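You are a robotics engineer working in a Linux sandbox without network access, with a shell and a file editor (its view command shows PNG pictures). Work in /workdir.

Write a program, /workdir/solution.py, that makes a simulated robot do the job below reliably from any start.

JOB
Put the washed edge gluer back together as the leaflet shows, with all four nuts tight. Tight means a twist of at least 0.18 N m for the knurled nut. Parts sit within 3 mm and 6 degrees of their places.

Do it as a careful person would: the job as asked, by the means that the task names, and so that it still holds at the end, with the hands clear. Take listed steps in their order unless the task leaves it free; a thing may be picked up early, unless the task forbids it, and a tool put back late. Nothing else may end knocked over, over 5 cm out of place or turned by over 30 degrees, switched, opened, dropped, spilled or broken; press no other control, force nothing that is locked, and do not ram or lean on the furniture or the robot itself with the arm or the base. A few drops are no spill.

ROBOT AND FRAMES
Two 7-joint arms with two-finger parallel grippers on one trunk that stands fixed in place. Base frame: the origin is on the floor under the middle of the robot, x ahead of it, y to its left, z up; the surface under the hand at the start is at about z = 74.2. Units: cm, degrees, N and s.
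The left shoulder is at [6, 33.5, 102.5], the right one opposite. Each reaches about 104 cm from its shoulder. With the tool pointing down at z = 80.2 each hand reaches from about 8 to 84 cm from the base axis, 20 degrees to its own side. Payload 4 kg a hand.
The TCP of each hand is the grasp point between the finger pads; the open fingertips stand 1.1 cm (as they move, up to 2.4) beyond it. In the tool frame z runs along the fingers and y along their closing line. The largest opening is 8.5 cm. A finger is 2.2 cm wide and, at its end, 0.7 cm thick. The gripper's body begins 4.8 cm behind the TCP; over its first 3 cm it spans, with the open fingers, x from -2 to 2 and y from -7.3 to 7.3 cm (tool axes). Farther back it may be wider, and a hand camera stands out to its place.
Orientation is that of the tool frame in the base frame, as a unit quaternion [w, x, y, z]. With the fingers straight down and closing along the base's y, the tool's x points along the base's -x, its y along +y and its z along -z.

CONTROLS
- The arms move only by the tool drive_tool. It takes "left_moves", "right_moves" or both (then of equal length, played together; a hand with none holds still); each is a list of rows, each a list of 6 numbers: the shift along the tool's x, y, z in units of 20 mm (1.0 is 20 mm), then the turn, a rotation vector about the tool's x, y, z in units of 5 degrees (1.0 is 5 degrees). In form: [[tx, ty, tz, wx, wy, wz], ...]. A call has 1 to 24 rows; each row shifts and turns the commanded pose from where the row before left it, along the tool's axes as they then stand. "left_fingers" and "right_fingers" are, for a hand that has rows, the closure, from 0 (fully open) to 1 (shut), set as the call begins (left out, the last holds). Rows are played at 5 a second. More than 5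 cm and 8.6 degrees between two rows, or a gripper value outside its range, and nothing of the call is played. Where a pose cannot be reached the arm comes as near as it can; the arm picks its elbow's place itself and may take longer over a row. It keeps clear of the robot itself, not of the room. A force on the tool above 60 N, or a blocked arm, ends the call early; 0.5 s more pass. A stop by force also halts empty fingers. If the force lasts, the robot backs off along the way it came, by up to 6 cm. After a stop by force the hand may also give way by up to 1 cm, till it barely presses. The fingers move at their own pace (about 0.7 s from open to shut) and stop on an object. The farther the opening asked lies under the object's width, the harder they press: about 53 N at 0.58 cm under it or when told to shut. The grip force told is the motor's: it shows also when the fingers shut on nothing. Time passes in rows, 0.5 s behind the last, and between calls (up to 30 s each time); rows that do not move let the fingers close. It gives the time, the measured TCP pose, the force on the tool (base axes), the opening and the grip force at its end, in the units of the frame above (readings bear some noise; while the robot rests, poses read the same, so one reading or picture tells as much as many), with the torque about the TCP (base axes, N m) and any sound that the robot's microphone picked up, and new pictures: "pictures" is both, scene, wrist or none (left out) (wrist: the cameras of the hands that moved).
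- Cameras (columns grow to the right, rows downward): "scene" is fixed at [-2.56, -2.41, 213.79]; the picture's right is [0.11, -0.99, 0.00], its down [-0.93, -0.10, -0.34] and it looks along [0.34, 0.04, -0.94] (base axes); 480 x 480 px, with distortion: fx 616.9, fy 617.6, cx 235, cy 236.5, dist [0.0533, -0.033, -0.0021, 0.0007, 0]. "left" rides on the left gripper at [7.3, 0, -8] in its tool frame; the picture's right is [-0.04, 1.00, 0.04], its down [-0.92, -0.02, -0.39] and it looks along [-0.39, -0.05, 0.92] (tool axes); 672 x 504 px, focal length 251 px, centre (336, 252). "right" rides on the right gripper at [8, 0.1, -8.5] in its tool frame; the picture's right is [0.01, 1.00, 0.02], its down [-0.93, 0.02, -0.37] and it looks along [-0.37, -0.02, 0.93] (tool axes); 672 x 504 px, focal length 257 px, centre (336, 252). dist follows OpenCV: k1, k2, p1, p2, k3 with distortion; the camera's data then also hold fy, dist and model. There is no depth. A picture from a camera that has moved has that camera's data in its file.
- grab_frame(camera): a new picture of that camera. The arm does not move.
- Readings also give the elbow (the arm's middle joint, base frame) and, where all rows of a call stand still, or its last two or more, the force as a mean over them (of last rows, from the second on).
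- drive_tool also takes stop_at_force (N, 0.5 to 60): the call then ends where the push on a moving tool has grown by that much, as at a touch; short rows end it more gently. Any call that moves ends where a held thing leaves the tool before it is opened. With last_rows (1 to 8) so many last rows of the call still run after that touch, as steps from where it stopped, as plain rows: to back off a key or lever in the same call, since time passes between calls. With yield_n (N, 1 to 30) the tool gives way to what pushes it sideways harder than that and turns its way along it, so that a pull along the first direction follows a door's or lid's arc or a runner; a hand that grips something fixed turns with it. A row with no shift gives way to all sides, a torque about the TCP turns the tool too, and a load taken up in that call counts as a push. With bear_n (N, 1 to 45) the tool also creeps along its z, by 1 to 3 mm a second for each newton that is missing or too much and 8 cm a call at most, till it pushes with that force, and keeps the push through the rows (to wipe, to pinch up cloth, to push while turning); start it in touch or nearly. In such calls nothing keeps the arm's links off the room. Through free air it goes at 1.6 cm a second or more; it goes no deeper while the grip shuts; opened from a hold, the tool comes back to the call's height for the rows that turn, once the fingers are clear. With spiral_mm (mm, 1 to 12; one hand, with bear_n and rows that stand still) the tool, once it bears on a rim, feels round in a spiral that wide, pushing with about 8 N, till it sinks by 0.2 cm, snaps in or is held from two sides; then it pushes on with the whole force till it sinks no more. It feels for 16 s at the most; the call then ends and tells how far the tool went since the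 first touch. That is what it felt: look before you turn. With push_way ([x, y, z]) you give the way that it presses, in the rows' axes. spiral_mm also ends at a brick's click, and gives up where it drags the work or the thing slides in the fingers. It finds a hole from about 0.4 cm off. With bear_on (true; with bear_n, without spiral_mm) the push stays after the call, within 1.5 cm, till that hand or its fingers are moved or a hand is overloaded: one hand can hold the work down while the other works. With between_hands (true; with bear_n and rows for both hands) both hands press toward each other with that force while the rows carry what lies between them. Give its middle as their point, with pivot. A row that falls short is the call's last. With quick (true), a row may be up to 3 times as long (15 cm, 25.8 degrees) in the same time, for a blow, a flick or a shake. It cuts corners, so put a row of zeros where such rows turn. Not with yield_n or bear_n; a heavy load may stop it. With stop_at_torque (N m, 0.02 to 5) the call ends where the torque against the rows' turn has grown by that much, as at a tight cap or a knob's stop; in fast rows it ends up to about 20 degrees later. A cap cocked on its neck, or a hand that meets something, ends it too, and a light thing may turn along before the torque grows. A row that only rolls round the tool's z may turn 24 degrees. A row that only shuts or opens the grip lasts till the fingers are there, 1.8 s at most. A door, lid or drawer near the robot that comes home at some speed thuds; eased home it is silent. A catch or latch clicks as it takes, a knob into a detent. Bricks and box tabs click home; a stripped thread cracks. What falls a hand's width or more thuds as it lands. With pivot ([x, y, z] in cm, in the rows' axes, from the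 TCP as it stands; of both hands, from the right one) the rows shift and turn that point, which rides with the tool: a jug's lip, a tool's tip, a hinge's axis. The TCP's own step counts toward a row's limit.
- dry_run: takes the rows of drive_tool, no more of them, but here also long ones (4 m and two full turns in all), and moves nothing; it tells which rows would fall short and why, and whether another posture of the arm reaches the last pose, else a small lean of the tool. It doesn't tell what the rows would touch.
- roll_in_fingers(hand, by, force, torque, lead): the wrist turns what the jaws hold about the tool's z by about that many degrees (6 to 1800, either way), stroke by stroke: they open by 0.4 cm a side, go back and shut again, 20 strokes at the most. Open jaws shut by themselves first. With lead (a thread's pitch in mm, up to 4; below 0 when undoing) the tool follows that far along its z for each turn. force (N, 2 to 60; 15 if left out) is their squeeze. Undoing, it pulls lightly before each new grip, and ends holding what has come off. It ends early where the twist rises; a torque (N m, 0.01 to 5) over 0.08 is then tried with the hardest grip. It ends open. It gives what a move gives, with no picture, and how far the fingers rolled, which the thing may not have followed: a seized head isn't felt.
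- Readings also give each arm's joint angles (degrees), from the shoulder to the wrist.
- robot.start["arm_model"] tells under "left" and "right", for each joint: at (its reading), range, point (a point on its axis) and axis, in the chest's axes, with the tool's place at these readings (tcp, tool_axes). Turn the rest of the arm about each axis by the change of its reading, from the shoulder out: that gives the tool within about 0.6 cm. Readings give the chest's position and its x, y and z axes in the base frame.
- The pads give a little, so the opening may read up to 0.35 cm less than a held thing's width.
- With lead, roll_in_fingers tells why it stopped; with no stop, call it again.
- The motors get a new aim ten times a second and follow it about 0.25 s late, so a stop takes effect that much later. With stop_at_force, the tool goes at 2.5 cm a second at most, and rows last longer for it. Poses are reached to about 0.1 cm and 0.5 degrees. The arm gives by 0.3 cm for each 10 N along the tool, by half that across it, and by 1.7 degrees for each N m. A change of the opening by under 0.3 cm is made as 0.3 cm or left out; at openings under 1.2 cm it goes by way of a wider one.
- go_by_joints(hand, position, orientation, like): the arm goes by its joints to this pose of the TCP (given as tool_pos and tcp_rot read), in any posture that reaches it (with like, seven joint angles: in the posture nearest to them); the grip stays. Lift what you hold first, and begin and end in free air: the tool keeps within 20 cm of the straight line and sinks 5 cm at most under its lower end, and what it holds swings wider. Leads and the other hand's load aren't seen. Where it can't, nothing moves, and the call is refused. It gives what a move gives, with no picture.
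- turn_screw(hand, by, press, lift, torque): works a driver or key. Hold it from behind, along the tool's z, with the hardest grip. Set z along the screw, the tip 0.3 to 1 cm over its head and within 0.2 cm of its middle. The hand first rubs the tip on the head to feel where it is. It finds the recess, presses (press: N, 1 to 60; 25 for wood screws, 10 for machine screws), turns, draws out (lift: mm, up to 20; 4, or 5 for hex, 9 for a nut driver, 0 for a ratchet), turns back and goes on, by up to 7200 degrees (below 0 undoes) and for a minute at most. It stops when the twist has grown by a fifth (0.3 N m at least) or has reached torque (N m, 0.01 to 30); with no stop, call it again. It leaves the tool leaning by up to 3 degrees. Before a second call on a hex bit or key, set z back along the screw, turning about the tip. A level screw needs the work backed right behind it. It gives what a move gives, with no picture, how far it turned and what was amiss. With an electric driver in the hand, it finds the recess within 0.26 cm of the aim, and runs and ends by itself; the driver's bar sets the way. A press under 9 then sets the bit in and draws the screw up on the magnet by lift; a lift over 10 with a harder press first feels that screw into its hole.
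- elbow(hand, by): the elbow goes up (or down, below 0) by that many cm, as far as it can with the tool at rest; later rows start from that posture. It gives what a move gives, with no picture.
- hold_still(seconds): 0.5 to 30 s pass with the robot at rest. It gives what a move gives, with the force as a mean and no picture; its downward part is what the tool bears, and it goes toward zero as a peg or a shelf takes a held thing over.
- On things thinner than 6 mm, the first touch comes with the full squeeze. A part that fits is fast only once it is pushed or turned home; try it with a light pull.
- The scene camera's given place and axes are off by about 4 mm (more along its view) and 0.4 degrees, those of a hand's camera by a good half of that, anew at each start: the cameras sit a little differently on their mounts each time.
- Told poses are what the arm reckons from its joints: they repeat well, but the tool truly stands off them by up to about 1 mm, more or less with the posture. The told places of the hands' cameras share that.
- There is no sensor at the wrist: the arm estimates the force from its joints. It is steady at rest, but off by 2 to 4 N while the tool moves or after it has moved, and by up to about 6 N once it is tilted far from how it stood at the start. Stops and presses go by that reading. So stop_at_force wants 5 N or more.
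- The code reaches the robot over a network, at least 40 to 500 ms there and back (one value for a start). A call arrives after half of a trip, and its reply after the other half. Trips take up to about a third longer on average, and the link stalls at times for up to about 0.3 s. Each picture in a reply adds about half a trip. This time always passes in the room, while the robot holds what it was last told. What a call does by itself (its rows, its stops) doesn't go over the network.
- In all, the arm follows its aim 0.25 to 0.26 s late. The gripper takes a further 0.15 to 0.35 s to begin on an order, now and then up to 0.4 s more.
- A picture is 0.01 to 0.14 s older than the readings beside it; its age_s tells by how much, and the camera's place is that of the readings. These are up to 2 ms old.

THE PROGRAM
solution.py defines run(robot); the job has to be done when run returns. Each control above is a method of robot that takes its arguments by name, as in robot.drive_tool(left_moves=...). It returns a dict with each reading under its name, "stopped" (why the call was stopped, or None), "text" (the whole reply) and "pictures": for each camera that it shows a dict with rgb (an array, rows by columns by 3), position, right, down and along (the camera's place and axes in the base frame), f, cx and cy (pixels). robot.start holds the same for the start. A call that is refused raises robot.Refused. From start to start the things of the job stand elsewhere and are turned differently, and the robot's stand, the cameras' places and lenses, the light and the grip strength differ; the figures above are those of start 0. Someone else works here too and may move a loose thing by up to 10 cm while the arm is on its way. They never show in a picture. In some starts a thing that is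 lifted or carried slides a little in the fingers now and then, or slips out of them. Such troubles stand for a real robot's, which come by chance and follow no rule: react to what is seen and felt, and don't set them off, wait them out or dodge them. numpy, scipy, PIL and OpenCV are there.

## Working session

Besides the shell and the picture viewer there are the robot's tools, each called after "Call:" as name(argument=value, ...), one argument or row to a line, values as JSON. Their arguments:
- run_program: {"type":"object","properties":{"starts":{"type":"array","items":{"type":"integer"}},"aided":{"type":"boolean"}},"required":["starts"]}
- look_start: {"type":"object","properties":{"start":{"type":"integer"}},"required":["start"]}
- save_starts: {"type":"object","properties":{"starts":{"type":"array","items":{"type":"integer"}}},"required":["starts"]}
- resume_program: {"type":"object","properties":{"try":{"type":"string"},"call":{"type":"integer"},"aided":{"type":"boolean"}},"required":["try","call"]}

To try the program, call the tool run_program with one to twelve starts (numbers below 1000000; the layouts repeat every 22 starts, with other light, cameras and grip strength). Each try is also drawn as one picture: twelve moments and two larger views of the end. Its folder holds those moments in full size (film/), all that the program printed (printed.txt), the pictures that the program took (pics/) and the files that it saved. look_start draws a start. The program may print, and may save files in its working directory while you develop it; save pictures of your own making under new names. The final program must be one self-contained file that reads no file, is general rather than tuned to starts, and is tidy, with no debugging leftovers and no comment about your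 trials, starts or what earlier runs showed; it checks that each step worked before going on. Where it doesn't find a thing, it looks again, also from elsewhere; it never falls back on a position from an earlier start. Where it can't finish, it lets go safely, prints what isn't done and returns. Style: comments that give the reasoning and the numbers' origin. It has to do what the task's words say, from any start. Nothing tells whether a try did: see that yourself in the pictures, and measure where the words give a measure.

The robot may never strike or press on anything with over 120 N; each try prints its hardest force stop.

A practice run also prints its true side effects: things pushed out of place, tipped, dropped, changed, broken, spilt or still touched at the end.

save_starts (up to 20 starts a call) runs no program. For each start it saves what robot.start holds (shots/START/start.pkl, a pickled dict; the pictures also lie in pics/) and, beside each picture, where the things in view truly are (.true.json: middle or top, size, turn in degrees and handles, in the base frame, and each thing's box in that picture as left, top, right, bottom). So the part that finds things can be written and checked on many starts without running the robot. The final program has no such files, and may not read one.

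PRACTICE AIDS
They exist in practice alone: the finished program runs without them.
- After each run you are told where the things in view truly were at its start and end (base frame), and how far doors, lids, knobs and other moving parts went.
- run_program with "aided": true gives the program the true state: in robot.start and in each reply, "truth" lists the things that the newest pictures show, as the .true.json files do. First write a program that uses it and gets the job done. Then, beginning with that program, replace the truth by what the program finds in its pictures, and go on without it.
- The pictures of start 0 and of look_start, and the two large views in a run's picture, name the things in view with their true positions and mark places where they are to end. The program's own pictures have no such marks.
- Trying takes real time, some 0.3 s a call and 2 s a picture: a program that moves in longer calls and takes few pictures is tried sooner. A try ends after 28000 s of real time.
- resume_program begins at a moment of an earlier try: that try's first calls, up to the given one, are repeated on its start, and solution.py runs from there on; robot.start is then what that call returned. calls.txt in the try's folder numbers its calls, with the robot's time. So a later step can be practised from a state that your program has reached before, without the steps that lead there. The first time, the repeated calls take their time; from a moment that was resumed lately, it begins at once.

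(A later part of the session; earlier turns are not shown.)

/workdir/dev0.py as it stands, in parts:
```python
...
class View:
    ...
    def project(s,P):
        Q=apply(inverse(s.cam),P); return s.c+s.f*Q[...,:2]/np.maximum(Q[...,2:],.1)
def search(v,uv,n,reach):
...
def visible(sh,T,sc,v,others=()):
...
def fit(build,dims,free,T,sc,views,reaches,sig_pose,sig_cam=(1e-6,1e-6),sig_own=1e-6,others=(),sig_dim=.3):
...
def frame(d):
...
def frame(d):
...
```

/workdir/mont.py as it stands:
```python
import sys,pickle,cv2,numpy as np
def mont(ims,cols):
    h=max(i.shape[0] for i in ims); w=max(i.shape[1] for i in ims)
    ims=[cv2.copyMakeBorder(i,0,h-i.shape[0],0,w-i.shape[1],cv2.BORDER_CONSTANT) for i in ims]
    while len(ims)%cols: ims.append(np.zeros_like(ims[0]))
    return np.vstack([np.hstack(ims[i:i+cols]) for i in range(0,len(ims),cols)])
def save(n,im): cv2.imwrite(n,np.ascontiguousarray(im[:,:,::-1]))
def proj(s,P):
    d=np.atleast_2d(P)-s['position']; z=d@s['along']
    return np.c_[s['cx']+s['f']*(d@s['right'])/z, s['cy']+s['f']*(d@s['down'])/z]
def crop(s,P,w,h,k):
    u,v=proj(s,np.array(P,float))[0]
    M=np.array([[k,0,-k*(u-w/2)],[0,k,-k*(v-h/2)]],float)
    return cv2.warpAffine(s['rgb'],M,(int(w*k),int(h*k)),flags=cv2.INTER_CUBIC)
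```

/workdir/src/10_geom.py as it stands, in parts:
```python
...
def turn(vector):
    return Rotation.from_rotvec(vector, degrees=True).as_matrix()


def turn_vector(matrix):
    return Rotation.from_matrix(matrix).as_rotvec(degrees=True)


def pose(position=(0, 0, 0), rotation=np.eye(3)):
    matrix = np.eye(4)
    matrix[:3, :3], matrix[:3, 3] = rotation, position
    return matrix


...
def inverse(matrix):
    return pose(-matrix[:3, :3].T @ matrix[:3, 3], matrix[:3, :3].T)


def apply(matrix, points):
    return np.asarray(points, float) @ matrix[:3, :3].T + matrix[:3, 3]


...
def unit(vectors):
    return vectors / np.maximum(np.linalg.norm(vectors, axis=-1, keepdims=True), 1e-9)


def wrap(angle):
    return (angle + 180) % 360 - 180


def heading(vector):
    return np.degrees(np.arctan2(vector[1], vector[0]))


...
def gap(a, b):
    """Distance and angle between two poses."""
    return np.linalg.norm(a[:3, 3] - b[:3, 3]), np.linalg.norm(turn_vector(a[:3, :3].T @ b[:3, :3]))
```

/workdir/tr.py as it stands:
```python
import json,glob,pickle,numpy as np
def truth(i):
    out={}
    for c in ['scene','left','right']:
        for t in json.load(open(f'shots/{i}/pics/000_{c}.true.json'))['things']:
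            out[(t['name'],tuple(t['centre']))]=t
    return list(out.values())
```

View /workdir/v/a.png

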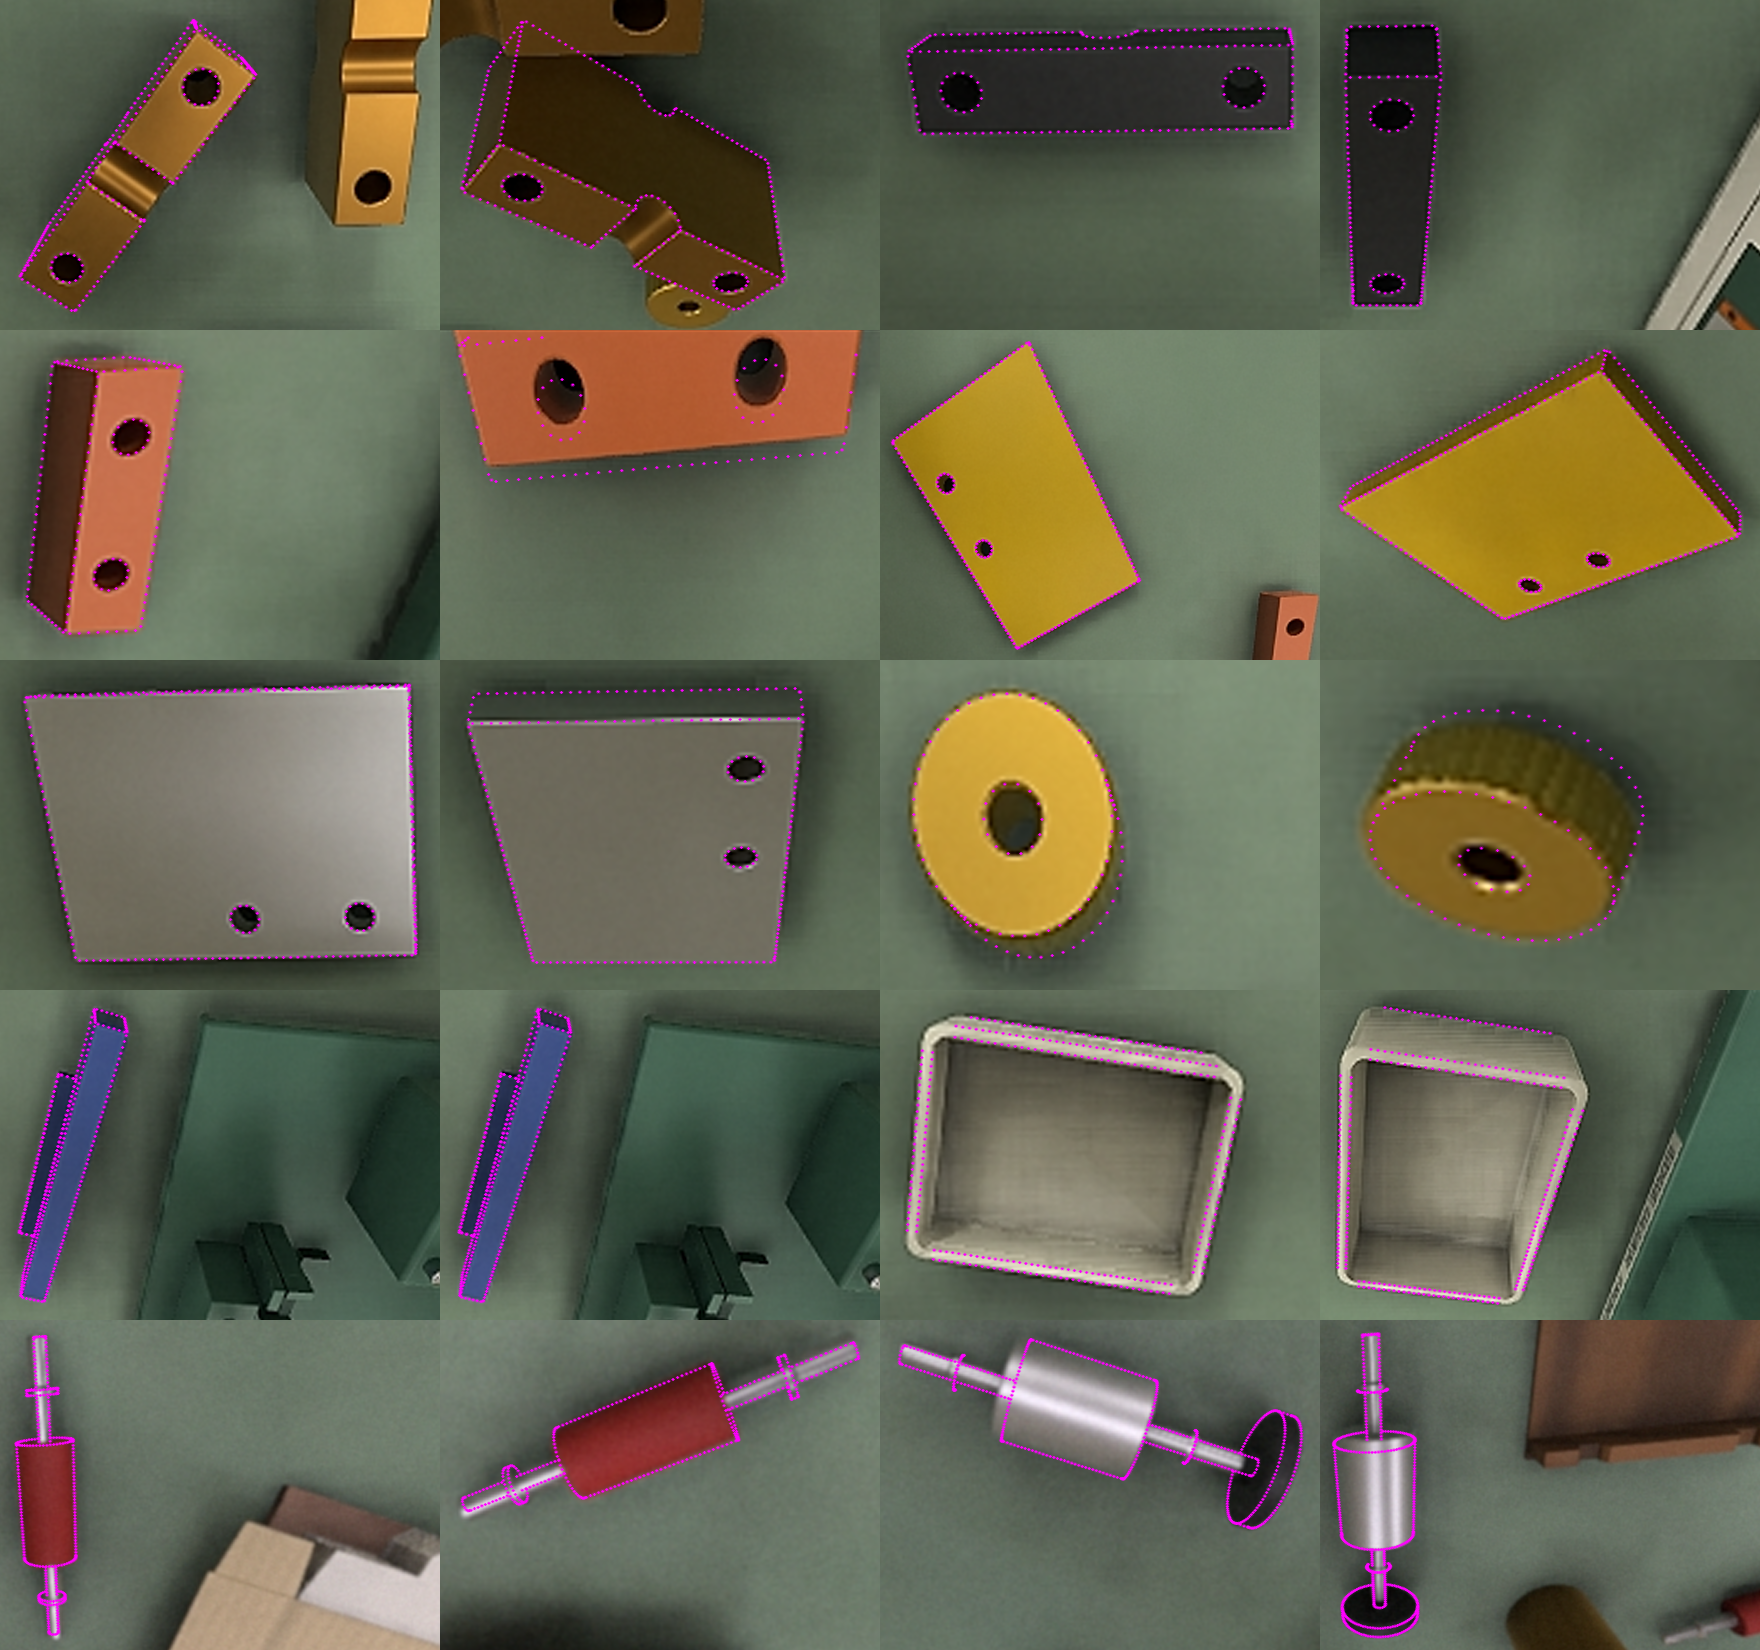

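```bash
cd /workdir; python3 -c "
from tr import *
from scipy.optimize import linprog
TT=[truth(i) for i in range(22)]
names=sorted(set(t['name'] for t in TT[0]))
M=np.array([[x for n in names for x in [t for t in T if t['name']==n][0]['size']] for T in TT])
s=M[:,names.index('gluer frame')*3+1]/19.95
for it in range(20):
    d=(M*s[:,None]).sum(0)/(s@s); s=M@d/(d@d)
k=1.017/s[0]; s*=k; d/=k
print(s.round(3)); R=M-np.outer(s,d)
for j,n in enumerate(names): print(n,d[3*j:3*j+3].round(3),abs(R[:,3*j:3*j+3]).max(0).round(2))
for i,T in enumerate(TT):
    z=[t for t in T if t['name']=='gluer frame'][0]['foot_top_z'][0]
    print(i,[(t['centre'][:2],round(t['centre'][2]-z,1),t['yaw'],t['tilt']) for t in T if 'roller' in t['name']],[(t['name'],round(t['foot_top_z'][0]-z,1)) for t in T if 'roller' not in t['name'] and abs(t['foot_top_z'][0]-z)>.11])
"
```

```text
[1.017 1.013 1.022 0.992 1.024 0.989 1.026 1.017 0.979 1.009 1.001 1.043
 1.052 0.981 0.976 0.985 0.994 1.031 1.014 1.006 0.985 1.006]
bearing block [1.512 6.628 3.479] [0.05 0.05 0.05]
bearing cap [1.512 6.628 1.318] [0.05 0.05 0.05]
delivery table [5.297 7.96  0.767] [0.05 0.05 0.06]
feed table [5.297 7.197 0.767] [0.05 0.04 0.06]
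glue pan [7.197 5.496 2.847] [0.04 0.05 0.05]
glue roller [15.617  4.932  4.932] [0.06 0.05 0.05]
glue wiper [9.467 1.466 1.512] [0.05 0.05 0.05]
gluer frame [16.1   19.89  10.279] [0.06 0.05 0.06]
knurled nut [2.455 2.455 1.137] [0.04 0.04 0.05]
pressure roller [14.2    2.653  2.653] [0.06 0.04 0.04]
side guide [1.318 4.548 1.701] [0.05 0.05 0.05]
0 [([63.3, 32.2], 2.3, 91.0, 37), ([36.9, 40.6], 1.4, 22.0, 0)] []
1 [([33.3, 0.1], 2.8, 91.0, 0), ([65.1, 26.0], 1.3, -4.0, 0)] []
2 [([46.2, 24.9], 3.2, -97.0, 6), ([28.7, 33.3], 1.4, 153.0, 0)] []
3 [([50.2, 36.8], 2.2, -72.0, 4), ([68.0, 18.8], 1.7, 136.0, 9)] []
4 [([49.6, 20.2], 3.2, -95.0, 6), ([64.7, 23.0], 1.4, 57.0, 0)] []
5 [([40.3, 43.5], 2.2, -170.0, 6), ([69.0, 32.0], 1.4, 87.0, 6)] []
6 [([50.1, 12.4], 2.2, 113.0, 6), ([64.8, 20.3], 3.2, 95.0, 9)] []
7 [([74.5, 38.9], 2.3, -177.0, 2), ([71.0, 25.5], 1.4, -72.0, 6)] []
8 [([49.2, 21.5], 2.2, 111.0, 27), ([72.6, 25.0], 1.3, 91.0, 0)] []
9 [([58.0, 22.7], 2.6, -172.0, 9), ([68.5, 19.8], 1.3, -72.0, 0)] []
10 [([48.4, 23.7], 2.3, 81.0, 2), ([39.8, 16.9], 1.4, -99.0, 0)] []
11 [([32.0, 32.9], 2.3, 150.0, 5), ([64.7, 26.7], 1.4, -15.0, 0)] []
12 [([58.8, 21.8], 2.8, -172.0, 9), ([54.4, 32.0], 1.4, 85.0, 27)] []
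13 [([65.6, 19.2], 3.1, -101.0, 6), ([75.0, 8.6], 1.3, 34.0, 0)] []
14 [([65.5, 22.4], 3.1, -102.0, 6), ([48.5, 33.6], 1.3, -33.0, 0)] []
15 [([38.5, 31.6], 2.2, -13.0, 11), ([60.2, 27.4], 3.1, -89.0, 6)] []
16 [([61.2, 19.1], 2.6, -120.0, 9), ([34.1, 25.0], 1.3, 159.0, 9)] []
17 [([49.7, 32.7], 2.3, -101.0, 9), ([68.4, 26.6], 1.4, -33.0, 80)] []
18 [([44.1, 16.7], 2.3, 177.0, 6), ([51.8, 36.8], 1.4, -55.0, 0)] []
19 [([62.7, 34.8], 3.2, -87.0, 6), ([48.0, 31.6], 1.4, 87.0, 0)] []
20 [([45.8, 41.9], 2.1, 168.0, 2), ([49.8, 24.5], 1.3, -50.0, 0)] []
21 [([47.0, 34.1], 2.2, 167.0, 4), ([62.5, 25.5], 3.2, -71.0, 6)] []
```

```bash
cd /workdir; cat > t4.py <<'E'
from dev0 import *
from scipy.optimize import least_squares
S=pickle.load(open('runs/004_start0/shots.pkl','rb')); S6=pickle.load(open('runs/006_start0/shots.pkl','rb'))
V=[View(S[i]) for i in (0,6,7,9,13,14)]+[View(s) for s in S6[:13]]
T,d,fix=pickle.load(open('fr.pkl','rb')); sc=1.017
for v in V: v.fix=fix
d={k:v*1.011/sc for k,v in d.items()}
d.update(px=8.05,lz=1.65,ly0=2.9,ly1=3.2,l0=2.15,l1=3.15,m0=3.75,m1=4.05,w1=4.8,wf=4.25,wa=2.65,wb=3.75,wc=2.5,wd=3.9,e0=4.9,e1=5.2,ey0=3.45,tz=9.4)
T,d=fit(frame,d,[k for k in d if k!='sz'],T,sc,V,[2]*6,[1]*3+[.1,.1,1],(.3,.3),.05)
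obs=[]
for v in V:
    P,W,uv,n,ok,eye=visible(frame(d),T,sc,v); off,st=search(v,uv[ok],n[ok],2); k=st>8
    obs.append((v,P[ok][k],n[ok][k],(uv[ok]+off[:,None]*n[ok])[k]))
for use in ([0,0,0],[1,0,0],[1,1,0],[1,1,1]):
  def res(x):
    out=[]
    for i,(v,P,n,uv) in enumerate(obs):
        cam=pose(x[17+3*i:20+3*i])@v.told@pose(x[6:9],turn(x[9:12]))
        Q=apply(inverse(cam)@T@pose(x[:3],turn(x[3:6])),P*sc*(1+x[12])); q=Q[:,:2]/Q[:,2:]
        q=q*(1+use[1]*x[14]*(q*q).sum(1,keepdims=True))
        out.append(((v.c+use[2]*x[15:17]+v.f*(1+use[0]*x[13])*q-uv)*n).sum(1))
    return np.r_[np.concatenate(out),x[17:]/.005,x[:17]*.01]
  r=least_squares(res,np.r_[np.zeros(6),fix[:3,3],np.zeros(8+3*len(V))],loss='soft_l1',f_scale=1); print(use,round(r.cost),r.x[:17].round(4), np.abs(r.x[17:]).max().round(3))
E
python3 t4.py | cut -c1-300
```

```text
n 29159 found 1.0 med 0.21 pos [44.263  2.662 74.291] rot [-9.44e+01 -2.00e-02  2.00e-02] {'py': 9.946, 'pz': 1.244, 'c0': 5.251, 'c1': 6.737, 'cy': 3.312, 'cz': 4.782, 'nr': 0.527, 'sx': 5.992, 'sy': 2.475, 'sr': 0.273, 'sr2': 0.185, 'l0': 2.178, 'l1': 3.178, 'ly0': 2.829, 'ly1': 3.19, 'lz': 1.282,
[0, 0, 0] 2949 [ 0.0012  0.002   0.0236  0.0015 -0.0096  0.0256  0.2618 -0.1699 -0.1474
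 -0.11    0.0316 -0.0461 -0.0029 -0.     -0.      0.     -0.    ] 0.033
[1, 0, 0] 2949 [ 1.200e-03  2.100e-03  2.330e-02  1.600e-03 -9.600e-03  2.720e-02
  2.614e-01 -1.698e-01 -1.495e-01 -1.089e-01  3.290e-02 -4.730e-02
 -3.000e-03  2.000e-04  0.000e+00  0.000e+00 -0.000e+00] 0.034
[1, 1, 0] 2944 [ 1.000e-03  1.800e-03  2.050e-02  6.000e-04 -8.900e-03  2.770e-02
  2.623e-01 -1.771e-01 -1.386e-01 -1.285e-01  3.030e-02 -4.840e-02
 -2.800e-03 -1.000e-04 -1.600e-03  0.000e+00 -0.000e+00] 0.035
[1, 1, 1] 2940 [ 1.200e-03  1.700e-03  2.040e-02  0.000e+00 -8.500e-03  2.410e-02
  2.635e-01 -1.746e-01 -1.414e-01 -2.173e-01  3.780e-02 -4.370e-02
 -2.900e-03  2.000e-04 -3.100e-03  5.370e-02  4.557e-01] 0.035
```

```bash
cd /workdir; cat > t5.py <<'E'
from tr import *
s=pickle.load(open('shots/0/start.pkl','rb'))
m=s['arm_model']['left']; P=np.array(m['point']); print(np.linalg.norm(P[3]-P[1]),np.linalg.norm(P[5]-P[3]),np.linalg.norm(P[5]-m['tcp']))
for i in range(22):
    T=truth(i); fr=[t for t in T if t['name']=='gluer frame'][0]; z=fr['foot_top_z'][0]
    def d(p): return [round(float(np.linalg.norm(np.array(p)+[0,0,31]-[6,sg*33,102.5])),1) for sg in (1,-1)]
    ok=lambda x:26<x<71.5
    out=[(t['name'],d(np.array(t['centre'])+[0,0,2])) for t in T if not any(map(ok,d(np.array(t['centre'])+[0,0,2])))]
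    a=np.radians(fr['yaw']); R=np.array([[np.cos(a),-np.sin(a)],[np.sin(a),np.cos(a)]])
    pl=[d([*(fr['centre'][:2]+R@q[:2]),z+q[2]]) for q in np.array([(6,2.5,14),(6,-2.5,14),(-6,2.5,14),(-6,-2.5,14),(6,0,17),(-6,0,17),(0,7,14),(0,-7,14),(0,0,16)])]
    print(i,out,' '.join(''.join(c for c,x in zip('LR',p) if ok(x)) or str(min(p)) for p in pl))
E
python3 t5.py
```

```text
42.0828242873503 31.450828287979952 30.950040387695775
0 [] LR LR LR LR LR LR LR LR LR
1 [] LR LR LR LR LR LR LR LR LR
2 [('delivery table', [72.8, 25.4])] LR LR LR LR LR LR LR LR LR
3 [('knurled nut', [75.8, 81.9])] LR LR LR LR LR LR LR LR LR
4 [('bearing block', [98.1, 73.3])] LR LR LR LR LR LR LR LR LR
5 [] LR LR LR LR LR LR LR LR LR
6 [] R LR LR LR R LR R LR LR
7 [('knurled nut', [88.1, 73.6])] L L LR LR L LR LR LR LR
8 [('bearing block', [77.5, 74.0]), ('side guide', [74.8, 78.4])] LR LR LR LR LR LR L LR LR
9 [] LR LR LR R LR R LR LR LR
10 [] LR LR LR LR LR LR LR LR LR
11 [] LR LR LR LR LR LR LR LR LR
12 [] LR LR LR LR LR LR LR LR LR
13 [('pressure roller', [73.4, 80.7]), ('bearing cap', [77.0, 77.1]), ('knurled nut', [90.4, 72.9])] LR LR LR LR LR LR LR LR LR
14 [] R LR LR LR R LR R LR LR
15 [] LR LR L LR LR L L LR LR
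16 [] LR LR LR LR LR LR LR LR LR
17 [] LR LR LR LR LR LR LR LR LR
18 [] R LR L LR R L 72.7 LR LR
19 [] LR LR L L LR L L LR LR
20 [('glue wiper', [71.9, 72.1])] LR LR LR LR LR LR LR LR LR
21 [] LR LR LR LR LR LR LR LR LR
```

```bash
cd /workdir; cat > src/50_arm.py <<'E'
# ----------------------------------------------------------------------------------------------
# The arms
# ----------------------------------------------------------------------------------------------
def tool_down(position, camera_side, lean=0.0):
    """Tool pose with the fingers down and the hand camera toward the heading camera_side.

    A positive lean tips the fingers toward the camera's side, which lifts the camera.
    """
    return pose(position, turn(camera_side * Z) @ turn(180 * X) @ turn(lean * Y))


class Kinematics:
    """One arm's joints, kept in the elbow-up posture (third joint at 0), clear of the room."""

    def __init__(self, model, chest):
        self.at, self.limits = np.array(model["at"]), np.array(model["range"])
        self.points = apply(chest, model["point"])
        self.axes = unit(np.array(model["axis"]) @ chest[:3, :3].T)
        self.tool = chest @ pose(model["tcp"], turn(turn_vector(np.transpose(model["tool_axes"]))))
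        self.shoulder = self.points[1]
        self.wrist = apply(inverse(self.tool), self.points[5])

    def forward(self, joints):
        """The tool's pose and its Jacobian (cm and degrees for each degree of a joint)."""
        moved, points, axes = np.eye(4), [], []
        for point, axis, rotation in zip(self.points, self.axes, turn(self.axes * (joints - self.at)[:, None])):
            points.append(apply(moved, point))
            axes.append(moved[:3, :3] @ axis)
            moved = moved @ pose(point - rotation @ point, rotation)
        tool = moved @ self.tool
        return tool, np.c_[np.radians(np.cross(axes, tool[:3, 3] - points)), axes].T

    def stretch(self, tool):
        """Distance from shoulder to wrist; the elbow's range allows 24.3 to 73.5 cm."""
        return np.linalg.norm(apply(tool, self.wrist) - self.shoulder)

    def solve(self, tool):
        """Joint angles for the pose, or None if it is out of reach or close to a joint's end."""
        if not 25.3 < self.stretch(tool) < 72.7:
            return None
        out = heading(apply(tool, self.wrist) - self.shoulder)
        joints = np.array([out * self.axes[0, 2], 40, 0, 80, 0, 60, 0])
        now, jacobian = self.forward(joints)
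        joints[6] = turn_vector(tool[:3, :3] @ now[:3, :3].T) @ jacobian[3:, 6]
        free = [0, 1, 3, 4, 5, 6]
        for _ in range(25):
            now, jacobian = self.forward(joints)
            error = np.r_[tool[:3, 3] - now[:3, 3], turn_vector(tool[:3, :3] @ now[:3, :3].T)]
            if np.abs(error).max() < 0.01:
                joints = wrap(joints)
                margin = np.minimum(joints - self.limits[:, 0], self.limits[:, 1] - joints)
                return joints if margin.min() > 2 and margin[6] > 8 else None
            step = np.linalg.lstsq(jacobian[:, free], error, rcond=None)[0]
            joints[free] += step * min(1, 20 / np.abs(step).max())
        return None


E
cat src/10_geom.py src/50_arm.py > solution.py; cat >> solution.py <<'E'
import pickle,time
def run(robot):
    st=robot.start; chest=pose(st['chest position'],np.transpose(st['chest axes']))
    K={h:Kinematics(st['arm_model'][h],chest) for h in ('left','right')}
    shots=[]; last=[st]
    def cur(h): return pose(last[0][h+'_tool_pos'],Rotation.from_quat(np.roll(last[0][h+'_tcp_rot'],-1)).as_matrix())
    def go(h,T):
        q=K[h].solve(T)
        if q is None: print('no ik',T[:3,3],K[h].stretch(T)); return False
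        t=time.time();t0=last[0]['time_s']
        try: last[0]=robot.go_by_joints(hand=h,position=T[:3,3].tolist(),orientation=np.roll(Rotation.from_matrix(T[:3,:3]).as_quat(),1).tolist(),like=q.tolist())
        except robot.Refused as e: print('refused',e); return False
        print(h[0],T[:3,3].round(0),np.round(gap(T,cur(h)),2),(last[0][h+'_joint angles']-q).round(0),last[0]['stopped'],round(last[0]['time_s']-t0,1),round(time.time()-t,1))
        return True
    def snap(h,tag):
        r=robot.grab_frame(camera=h); d=dict(r['pictures'][h],tag=tag,cam=h,tcp=(cur(h)[:3,3],cur(h)[:3,:3]),width=last[0][h+'_width'],state={k:v for k,v in last[0].items() if k not in('pictures','text')}); shots.append(d)
    go('left',tool_down((36,40,104),0))
    for h,sg in (('right',-1),('left',1)):
        for x,y in ((32,38),(47,38),(63,36),(62,12),(46,12),(30,12)):
            if go(h,tool_down((x,sg*y,103),0)): snap(h,'survey')
        if h=='right': go(h,tool_down((36,-38,104),0))
    print(last[0]['text'])
    go('left',tool_down((45,12,105),90))
    go('right',tool_down((45,-3,104),-90,-70))
    for c in (0,.35,.82):
        last[0]=robot.drive_tool(left_moves=[[0]*6],left_fingers=c); print(c,last[0]['left_width'],last[0]['time_s']); snap('right','grip')
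    go('left',tool_down((45,12,105),0)); snap('right','grip')
    pickle.dump(shots,open('shots.pkl','wb'))
E
```

```text
(no output)
```

Call:
run_program(
  starts=[0],
  aided=true,
)

```text
start 0: the program ran to its end; ended at 69 s after 36 calls; force stops 0; side effects: none; picture: runs/007_start0/film.png
truly, at the start (base frame, cm): gluer frame middle [44.3, 2.7, 79.5], turned -94.0 degrees; glue pan middle [28.1, 6.7, 75.7], turned 82.0 degrees; glue roller middle [63.3, 32.2, 76.5], turned 91.0 degrees; pressure roller middle [36.9, 40.6, 75.6], turned 22.0 degrees; bearing block middle [53.2, -20.8, 76.0], turned -126.0 degrees; bearing cap middle [61.5, -4.8, 74.9], turned -31.0 degrees; bearing block middle [50.7, -15.7, 76.0], turned 92.0 degrees; bearing cap middle [60.0, -16.2, 74.9], turned -178.0 degrees; glue wiper middle [50.3, 14.0, 75.0], turned 165.0 degrees; feed table middle [45.8, -34.7, 74.6], turned -178.0 degrees; delivery table middle [33.1, -21.8, 74.6], turned 120.0 degrees; side guide middle [38.0, -11.8, 75.1], turned 94.0 degrees; knurled nut middle [54.8, -27.1, 74.8], turned 93.0 degrees; knurled nut middle [25.8, -9.5, 74.8], turned 59.0 degrees; knurled nut middle [28.6, 34.0, 74.8], turned -7.0 degrees; knurled nut middle [44.8, -22.7, 74.8], turned -150.0 degrees
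truly, at the end (base frame, cm): gluer frame middle [44.3, 2.7, 79.5], turned -94.0 degrees; glue pan middle [28.1, 6.7, 75.7], turned 82.0 degrees; glue roller middle [63.3, 32.2, 76.5], turned 91.0 degrees; pressure roller middle [36.9, 40.6, 75.6], turned 22.0 degrees; bearing block middle [53.2, -20.8, 76.0], turned -126.0 degrees; bearing cap middle [61.5, -4.8, 74.9], turned -31.0 degrees; bearing block middle [50.7, -15.7, 76.0], turned 92.0 degrees; glue wiper middle [50.3, 14.0, 75.0], turned 165.0 degrees; feed table middle [45.8, -34.7, 74.6], turned -178.0 degrees; delivery table middle [33.1, -21.8, 74.6], turned 120.0 degrees; side guide middle [38.0, -11.8, 75.1], turned 94.0 degrees; knurled nut middle [54.8, -27.1, 74.8], turned 93.0 degrees; knurled nut middle [25.8, -9.5, 74.8], turned 59.0 degrees; knurled nut middle [28.6, 34.0, 74.8], turned -7.0 degrees; knurled nut middle [44.8, -22.7, 74.8], turned -150.0 degrees; roller rest middle [49.2, 25.5, 76.0], turned -86.0 degrees
l [ 36.  40. 104.] [0.06 0.34] [ 0. -0.  0.  0.  0. -0. -0.] None 7.2 3.8
r [ 32. -38. 103.] [0.02 0.11] [-4.  0. -3. -0. -0.  0.  0.] None 8.3 4.6
r [ 47. -38. 103.] [0.04 0.2 ] [ 0.  0.  0. -0. -0.  0.  0.] None 2.3 1.1
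r [ 63. -36. 103.] [0.07 0.11] [ 0. -0.  1.  0. -0. -0.  0.] None 3.0 1.4
r [ 62. -12. 103.] [0.07 0.11] [ 0.  0.  0. -0. -0.  0.  0.] None 2.7 1.1
r [ 46. -12. 103.] [0.02 0.16] [-1. -0. -2. -0.  1. -0. -1.] None 3.0 1.4
r [ 30. -12. 103.] [0.07 0.26] [-2.  0. -2. -0.  0. -0. -0.] None 2.4 1.0
r [ 36. -38. 104.] [0.02 0.16] [20. -1. 20.  1. -0. -0.  0.] None 3.9 1.6
l [ 32.  38. 103.] [0.04 0.41] [-1. -0. -1.  0.  0. -0. -0.] None 1.3 0.8
l [ 47.  38. 103.] [0.05 0.34] [-1.  0. -2.  0.  1. -0. -1.] None 2.4 1.1
l [ 63.  36. 103.] [0.08 0.36] [ 0. -0.  0.  0.  0. -0. -0.] None 3.0 1.3
l [ 62.  12. 103.] [0.05 0.36] [ 0.  0. -0. -0.  0.  0. -0.] None 2.5 1.2
l [ 46.  12. 103.] [0.07 0.26] [-1. -0. -2.  0.  1. -0. -1.] None 3.2 1.4
l [ 30.  12. 103.] [0.05 0.11] [-2.  0. -2. -0.  0. -0. -0.] None 2.4 1.1
time_s: 47.6
left_tool_pos: [29.96, 11.97, 103.01]
left_tcp_rot: [0.0, 1.0, 0.0, 0.001]
left_wrist_force: [-0.2, 0.6, 0.1]
left_wrist_torque: [-0.04, -0.09, -0.01]
left_width: 8.53
left_gripper_force: 0.0
left_joint angles: [38.9, 3.1, -2.3, 106.5, 0.2, 70.3, -41.3]
left_elbow: [8.11, 32.01, 144.51]
right_tool_pos: [36.01, -37.99, 103.97]
right_tcp_rot: [0.001, 1.0, 0.0, 0.0]
right_wrist_force: [0.2, 0.4, 0.0]
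right_wrist_torque: [-0.08, 0.13, -0.01]
right_width: 8.53
right_gripper_force: 0.2
right_joint angles: [10.7, 0.1, 20.5, 107.8, 0.1, 72.1, 9.8]
right_elbow: [6.4, -33.49, 144.58]
chest position: [0.02, 0.01, 102.49]
chest axes: [[1.0, 0.0, 0.0], [0.0, 1.0, 0.0], [0.0, 0.0, 1.0]]
l [ 45.  12. 105.] [0.01 0.16] [ 2.  0.  2. -0. -1.  0.  1.] None 5.2 2.4
r [ 45.  -3. 104.] [0.04 0.26] [-0.  0. -0. -0.  0. -0.  0.] None 4.9 2.5
0 8.53 58.8
0.35 5.53 60.8
0.82 1.52 62.6
l [ 45.  12. 105.] [0.01 0.26] [-1.  0. -2. -0.  1.  0. -1.] None 5.9 2.5
```

```bash
cd /workdir; cat > t6.py <<'E'
from dev0 import *
S=pickle.load(open('runs/007_start0/shots.pkl','rb'))
L=[]
for i,d in enumerate(S[-4:]):
    v=View(d); v.fix=pose((.262,-.17,-.147),turn((-.11,.03,-.046))); st=d['state']
    T=pose(st['left_tool_pos'],Rotation.from_quat(np.roll(st['left_tcp_rot'],-1)).as_matrix())
    k=30; a,z=np.meshgrid((np.arange(-12*k,12*k))/k,np.arange(-18*k,4*k)/k)
    eye=apply(inverse(T),v.cam[:3,3]); print(eye.round(1))
    P=np.stack([a*0-1.1,a,z],-1) if i<3 else np.stack([a,a*0+1.5*np.sign(eye[1]),z],-1)
    im=cv2.remap((255*(v.rgb/255.)**.6).astype(np.uint8),v.project(apply(T,P)).astype(np.float32),None,cv2.INTER_CUBIC)
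    im[::k,::3]=(255,0,0); im[::3,::k]=(255,0,0); im[18*k]=(0,0,255); im[:,12*k]=(0,0,255)
    L.append(im)
save('v/a.png',mont(L,2))
E
python3 t6.py
```

```text
[-25.9  -0.2   5.7]
[-25.9  -0.2   5.7]
[-25.9  -0.2   5.7]
[-0.2 25.9  5.6]
```

View /workdir/v/a.png

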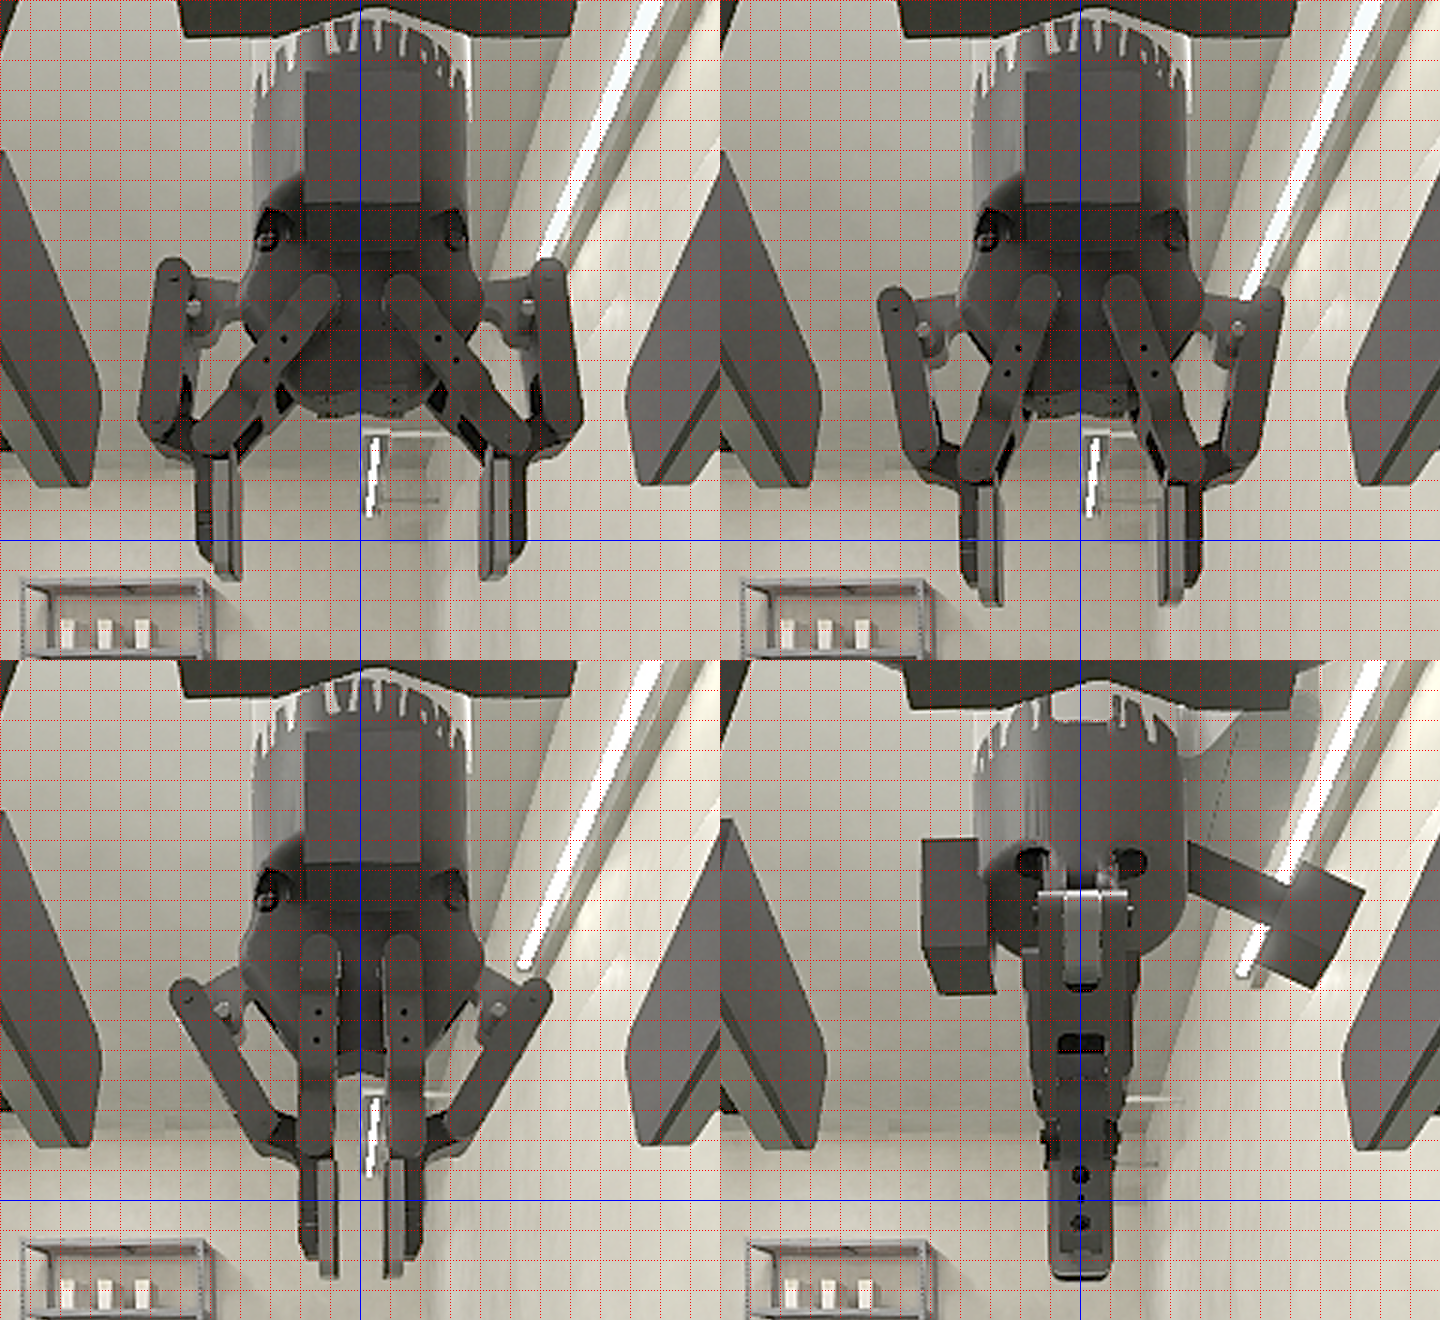

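```bash
cd /workdir
cat src/10_geom.py src/50_arm.py > solution.py; cat >> solution.py <<'E'
import pickle,time
def run(robot):
    st=robot.start; chest=pose(st['chest position'],np.transpose(st['chest axes']))
    K={h:Kinematics(st['arm_model'][h],chest) for h in ('left','right')}
    shots=[]; last=[st]; truth={}
    def cur(h): return pose(last[0][h+'_tool_pos'],Rotation.from_quat(np.roll(last[0][h+'_tcp_rot'],-1)).as_matrix())
    def go(h,T):
        q=K[h].solve(T)
        if q is None: return False
        try: last[0]=robot.go_by_joints(hand=h,position=T[:3,3].tolist(),orientation=np.roll(Rotation.from_matrix(T[:3,:3]).as_quat(),1).tolist(),like=q.tolist())
        except robot.Refused as e: print('refused',e); return False
        if last[0]['stopped'] or gap(T,cur(h))[0]>.2: print(h[0],T[:3,3].round(0),np.round(gap(T,cur(h)),2),last[0]['stopped'])
        return True
    def snap(h,tag):
        r=robot.grab_frame(camera=h); d=dict(r['pictures'][h],tag=tag,cam=h,tcp=(cur(h)[:3,3],cur(h)[:3,:3]),width=last[0][h+'_width'],truth=r['truth']); shots.append(d)
        for t in r['truth']: truth[t['name']]=t
    go('left',tool_down((32,38,104),0))
    for h,sg in (('right',-1),('left',1)):
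        for x,y in ((32,38),(47,38),(63,36),(62,12),(46,12),(30,12)):
            if go(h,tool_down((x,sg*y,103),0)): snap(h,'survey')
        F=np.array(truth['gluer frame']['centre']); out=F-K[h].shoulder; out[2]=0
        for side,lean in ((110,-10),(0,10),(-110,-10)):
            for back in range(0,16,2):
                a=heading(out)+side
                if go(h,tool_down(F+12*Z-back*unit(out)-turn(a*Z)@X*2,a,lean)): snap(h,'frame'); break
        if h=='right': go(h,tool_down((40,-38,104),-50))
    pickle.dump(shots,open('shots.pkl','wb'))
E
```

```text
(no output)
```

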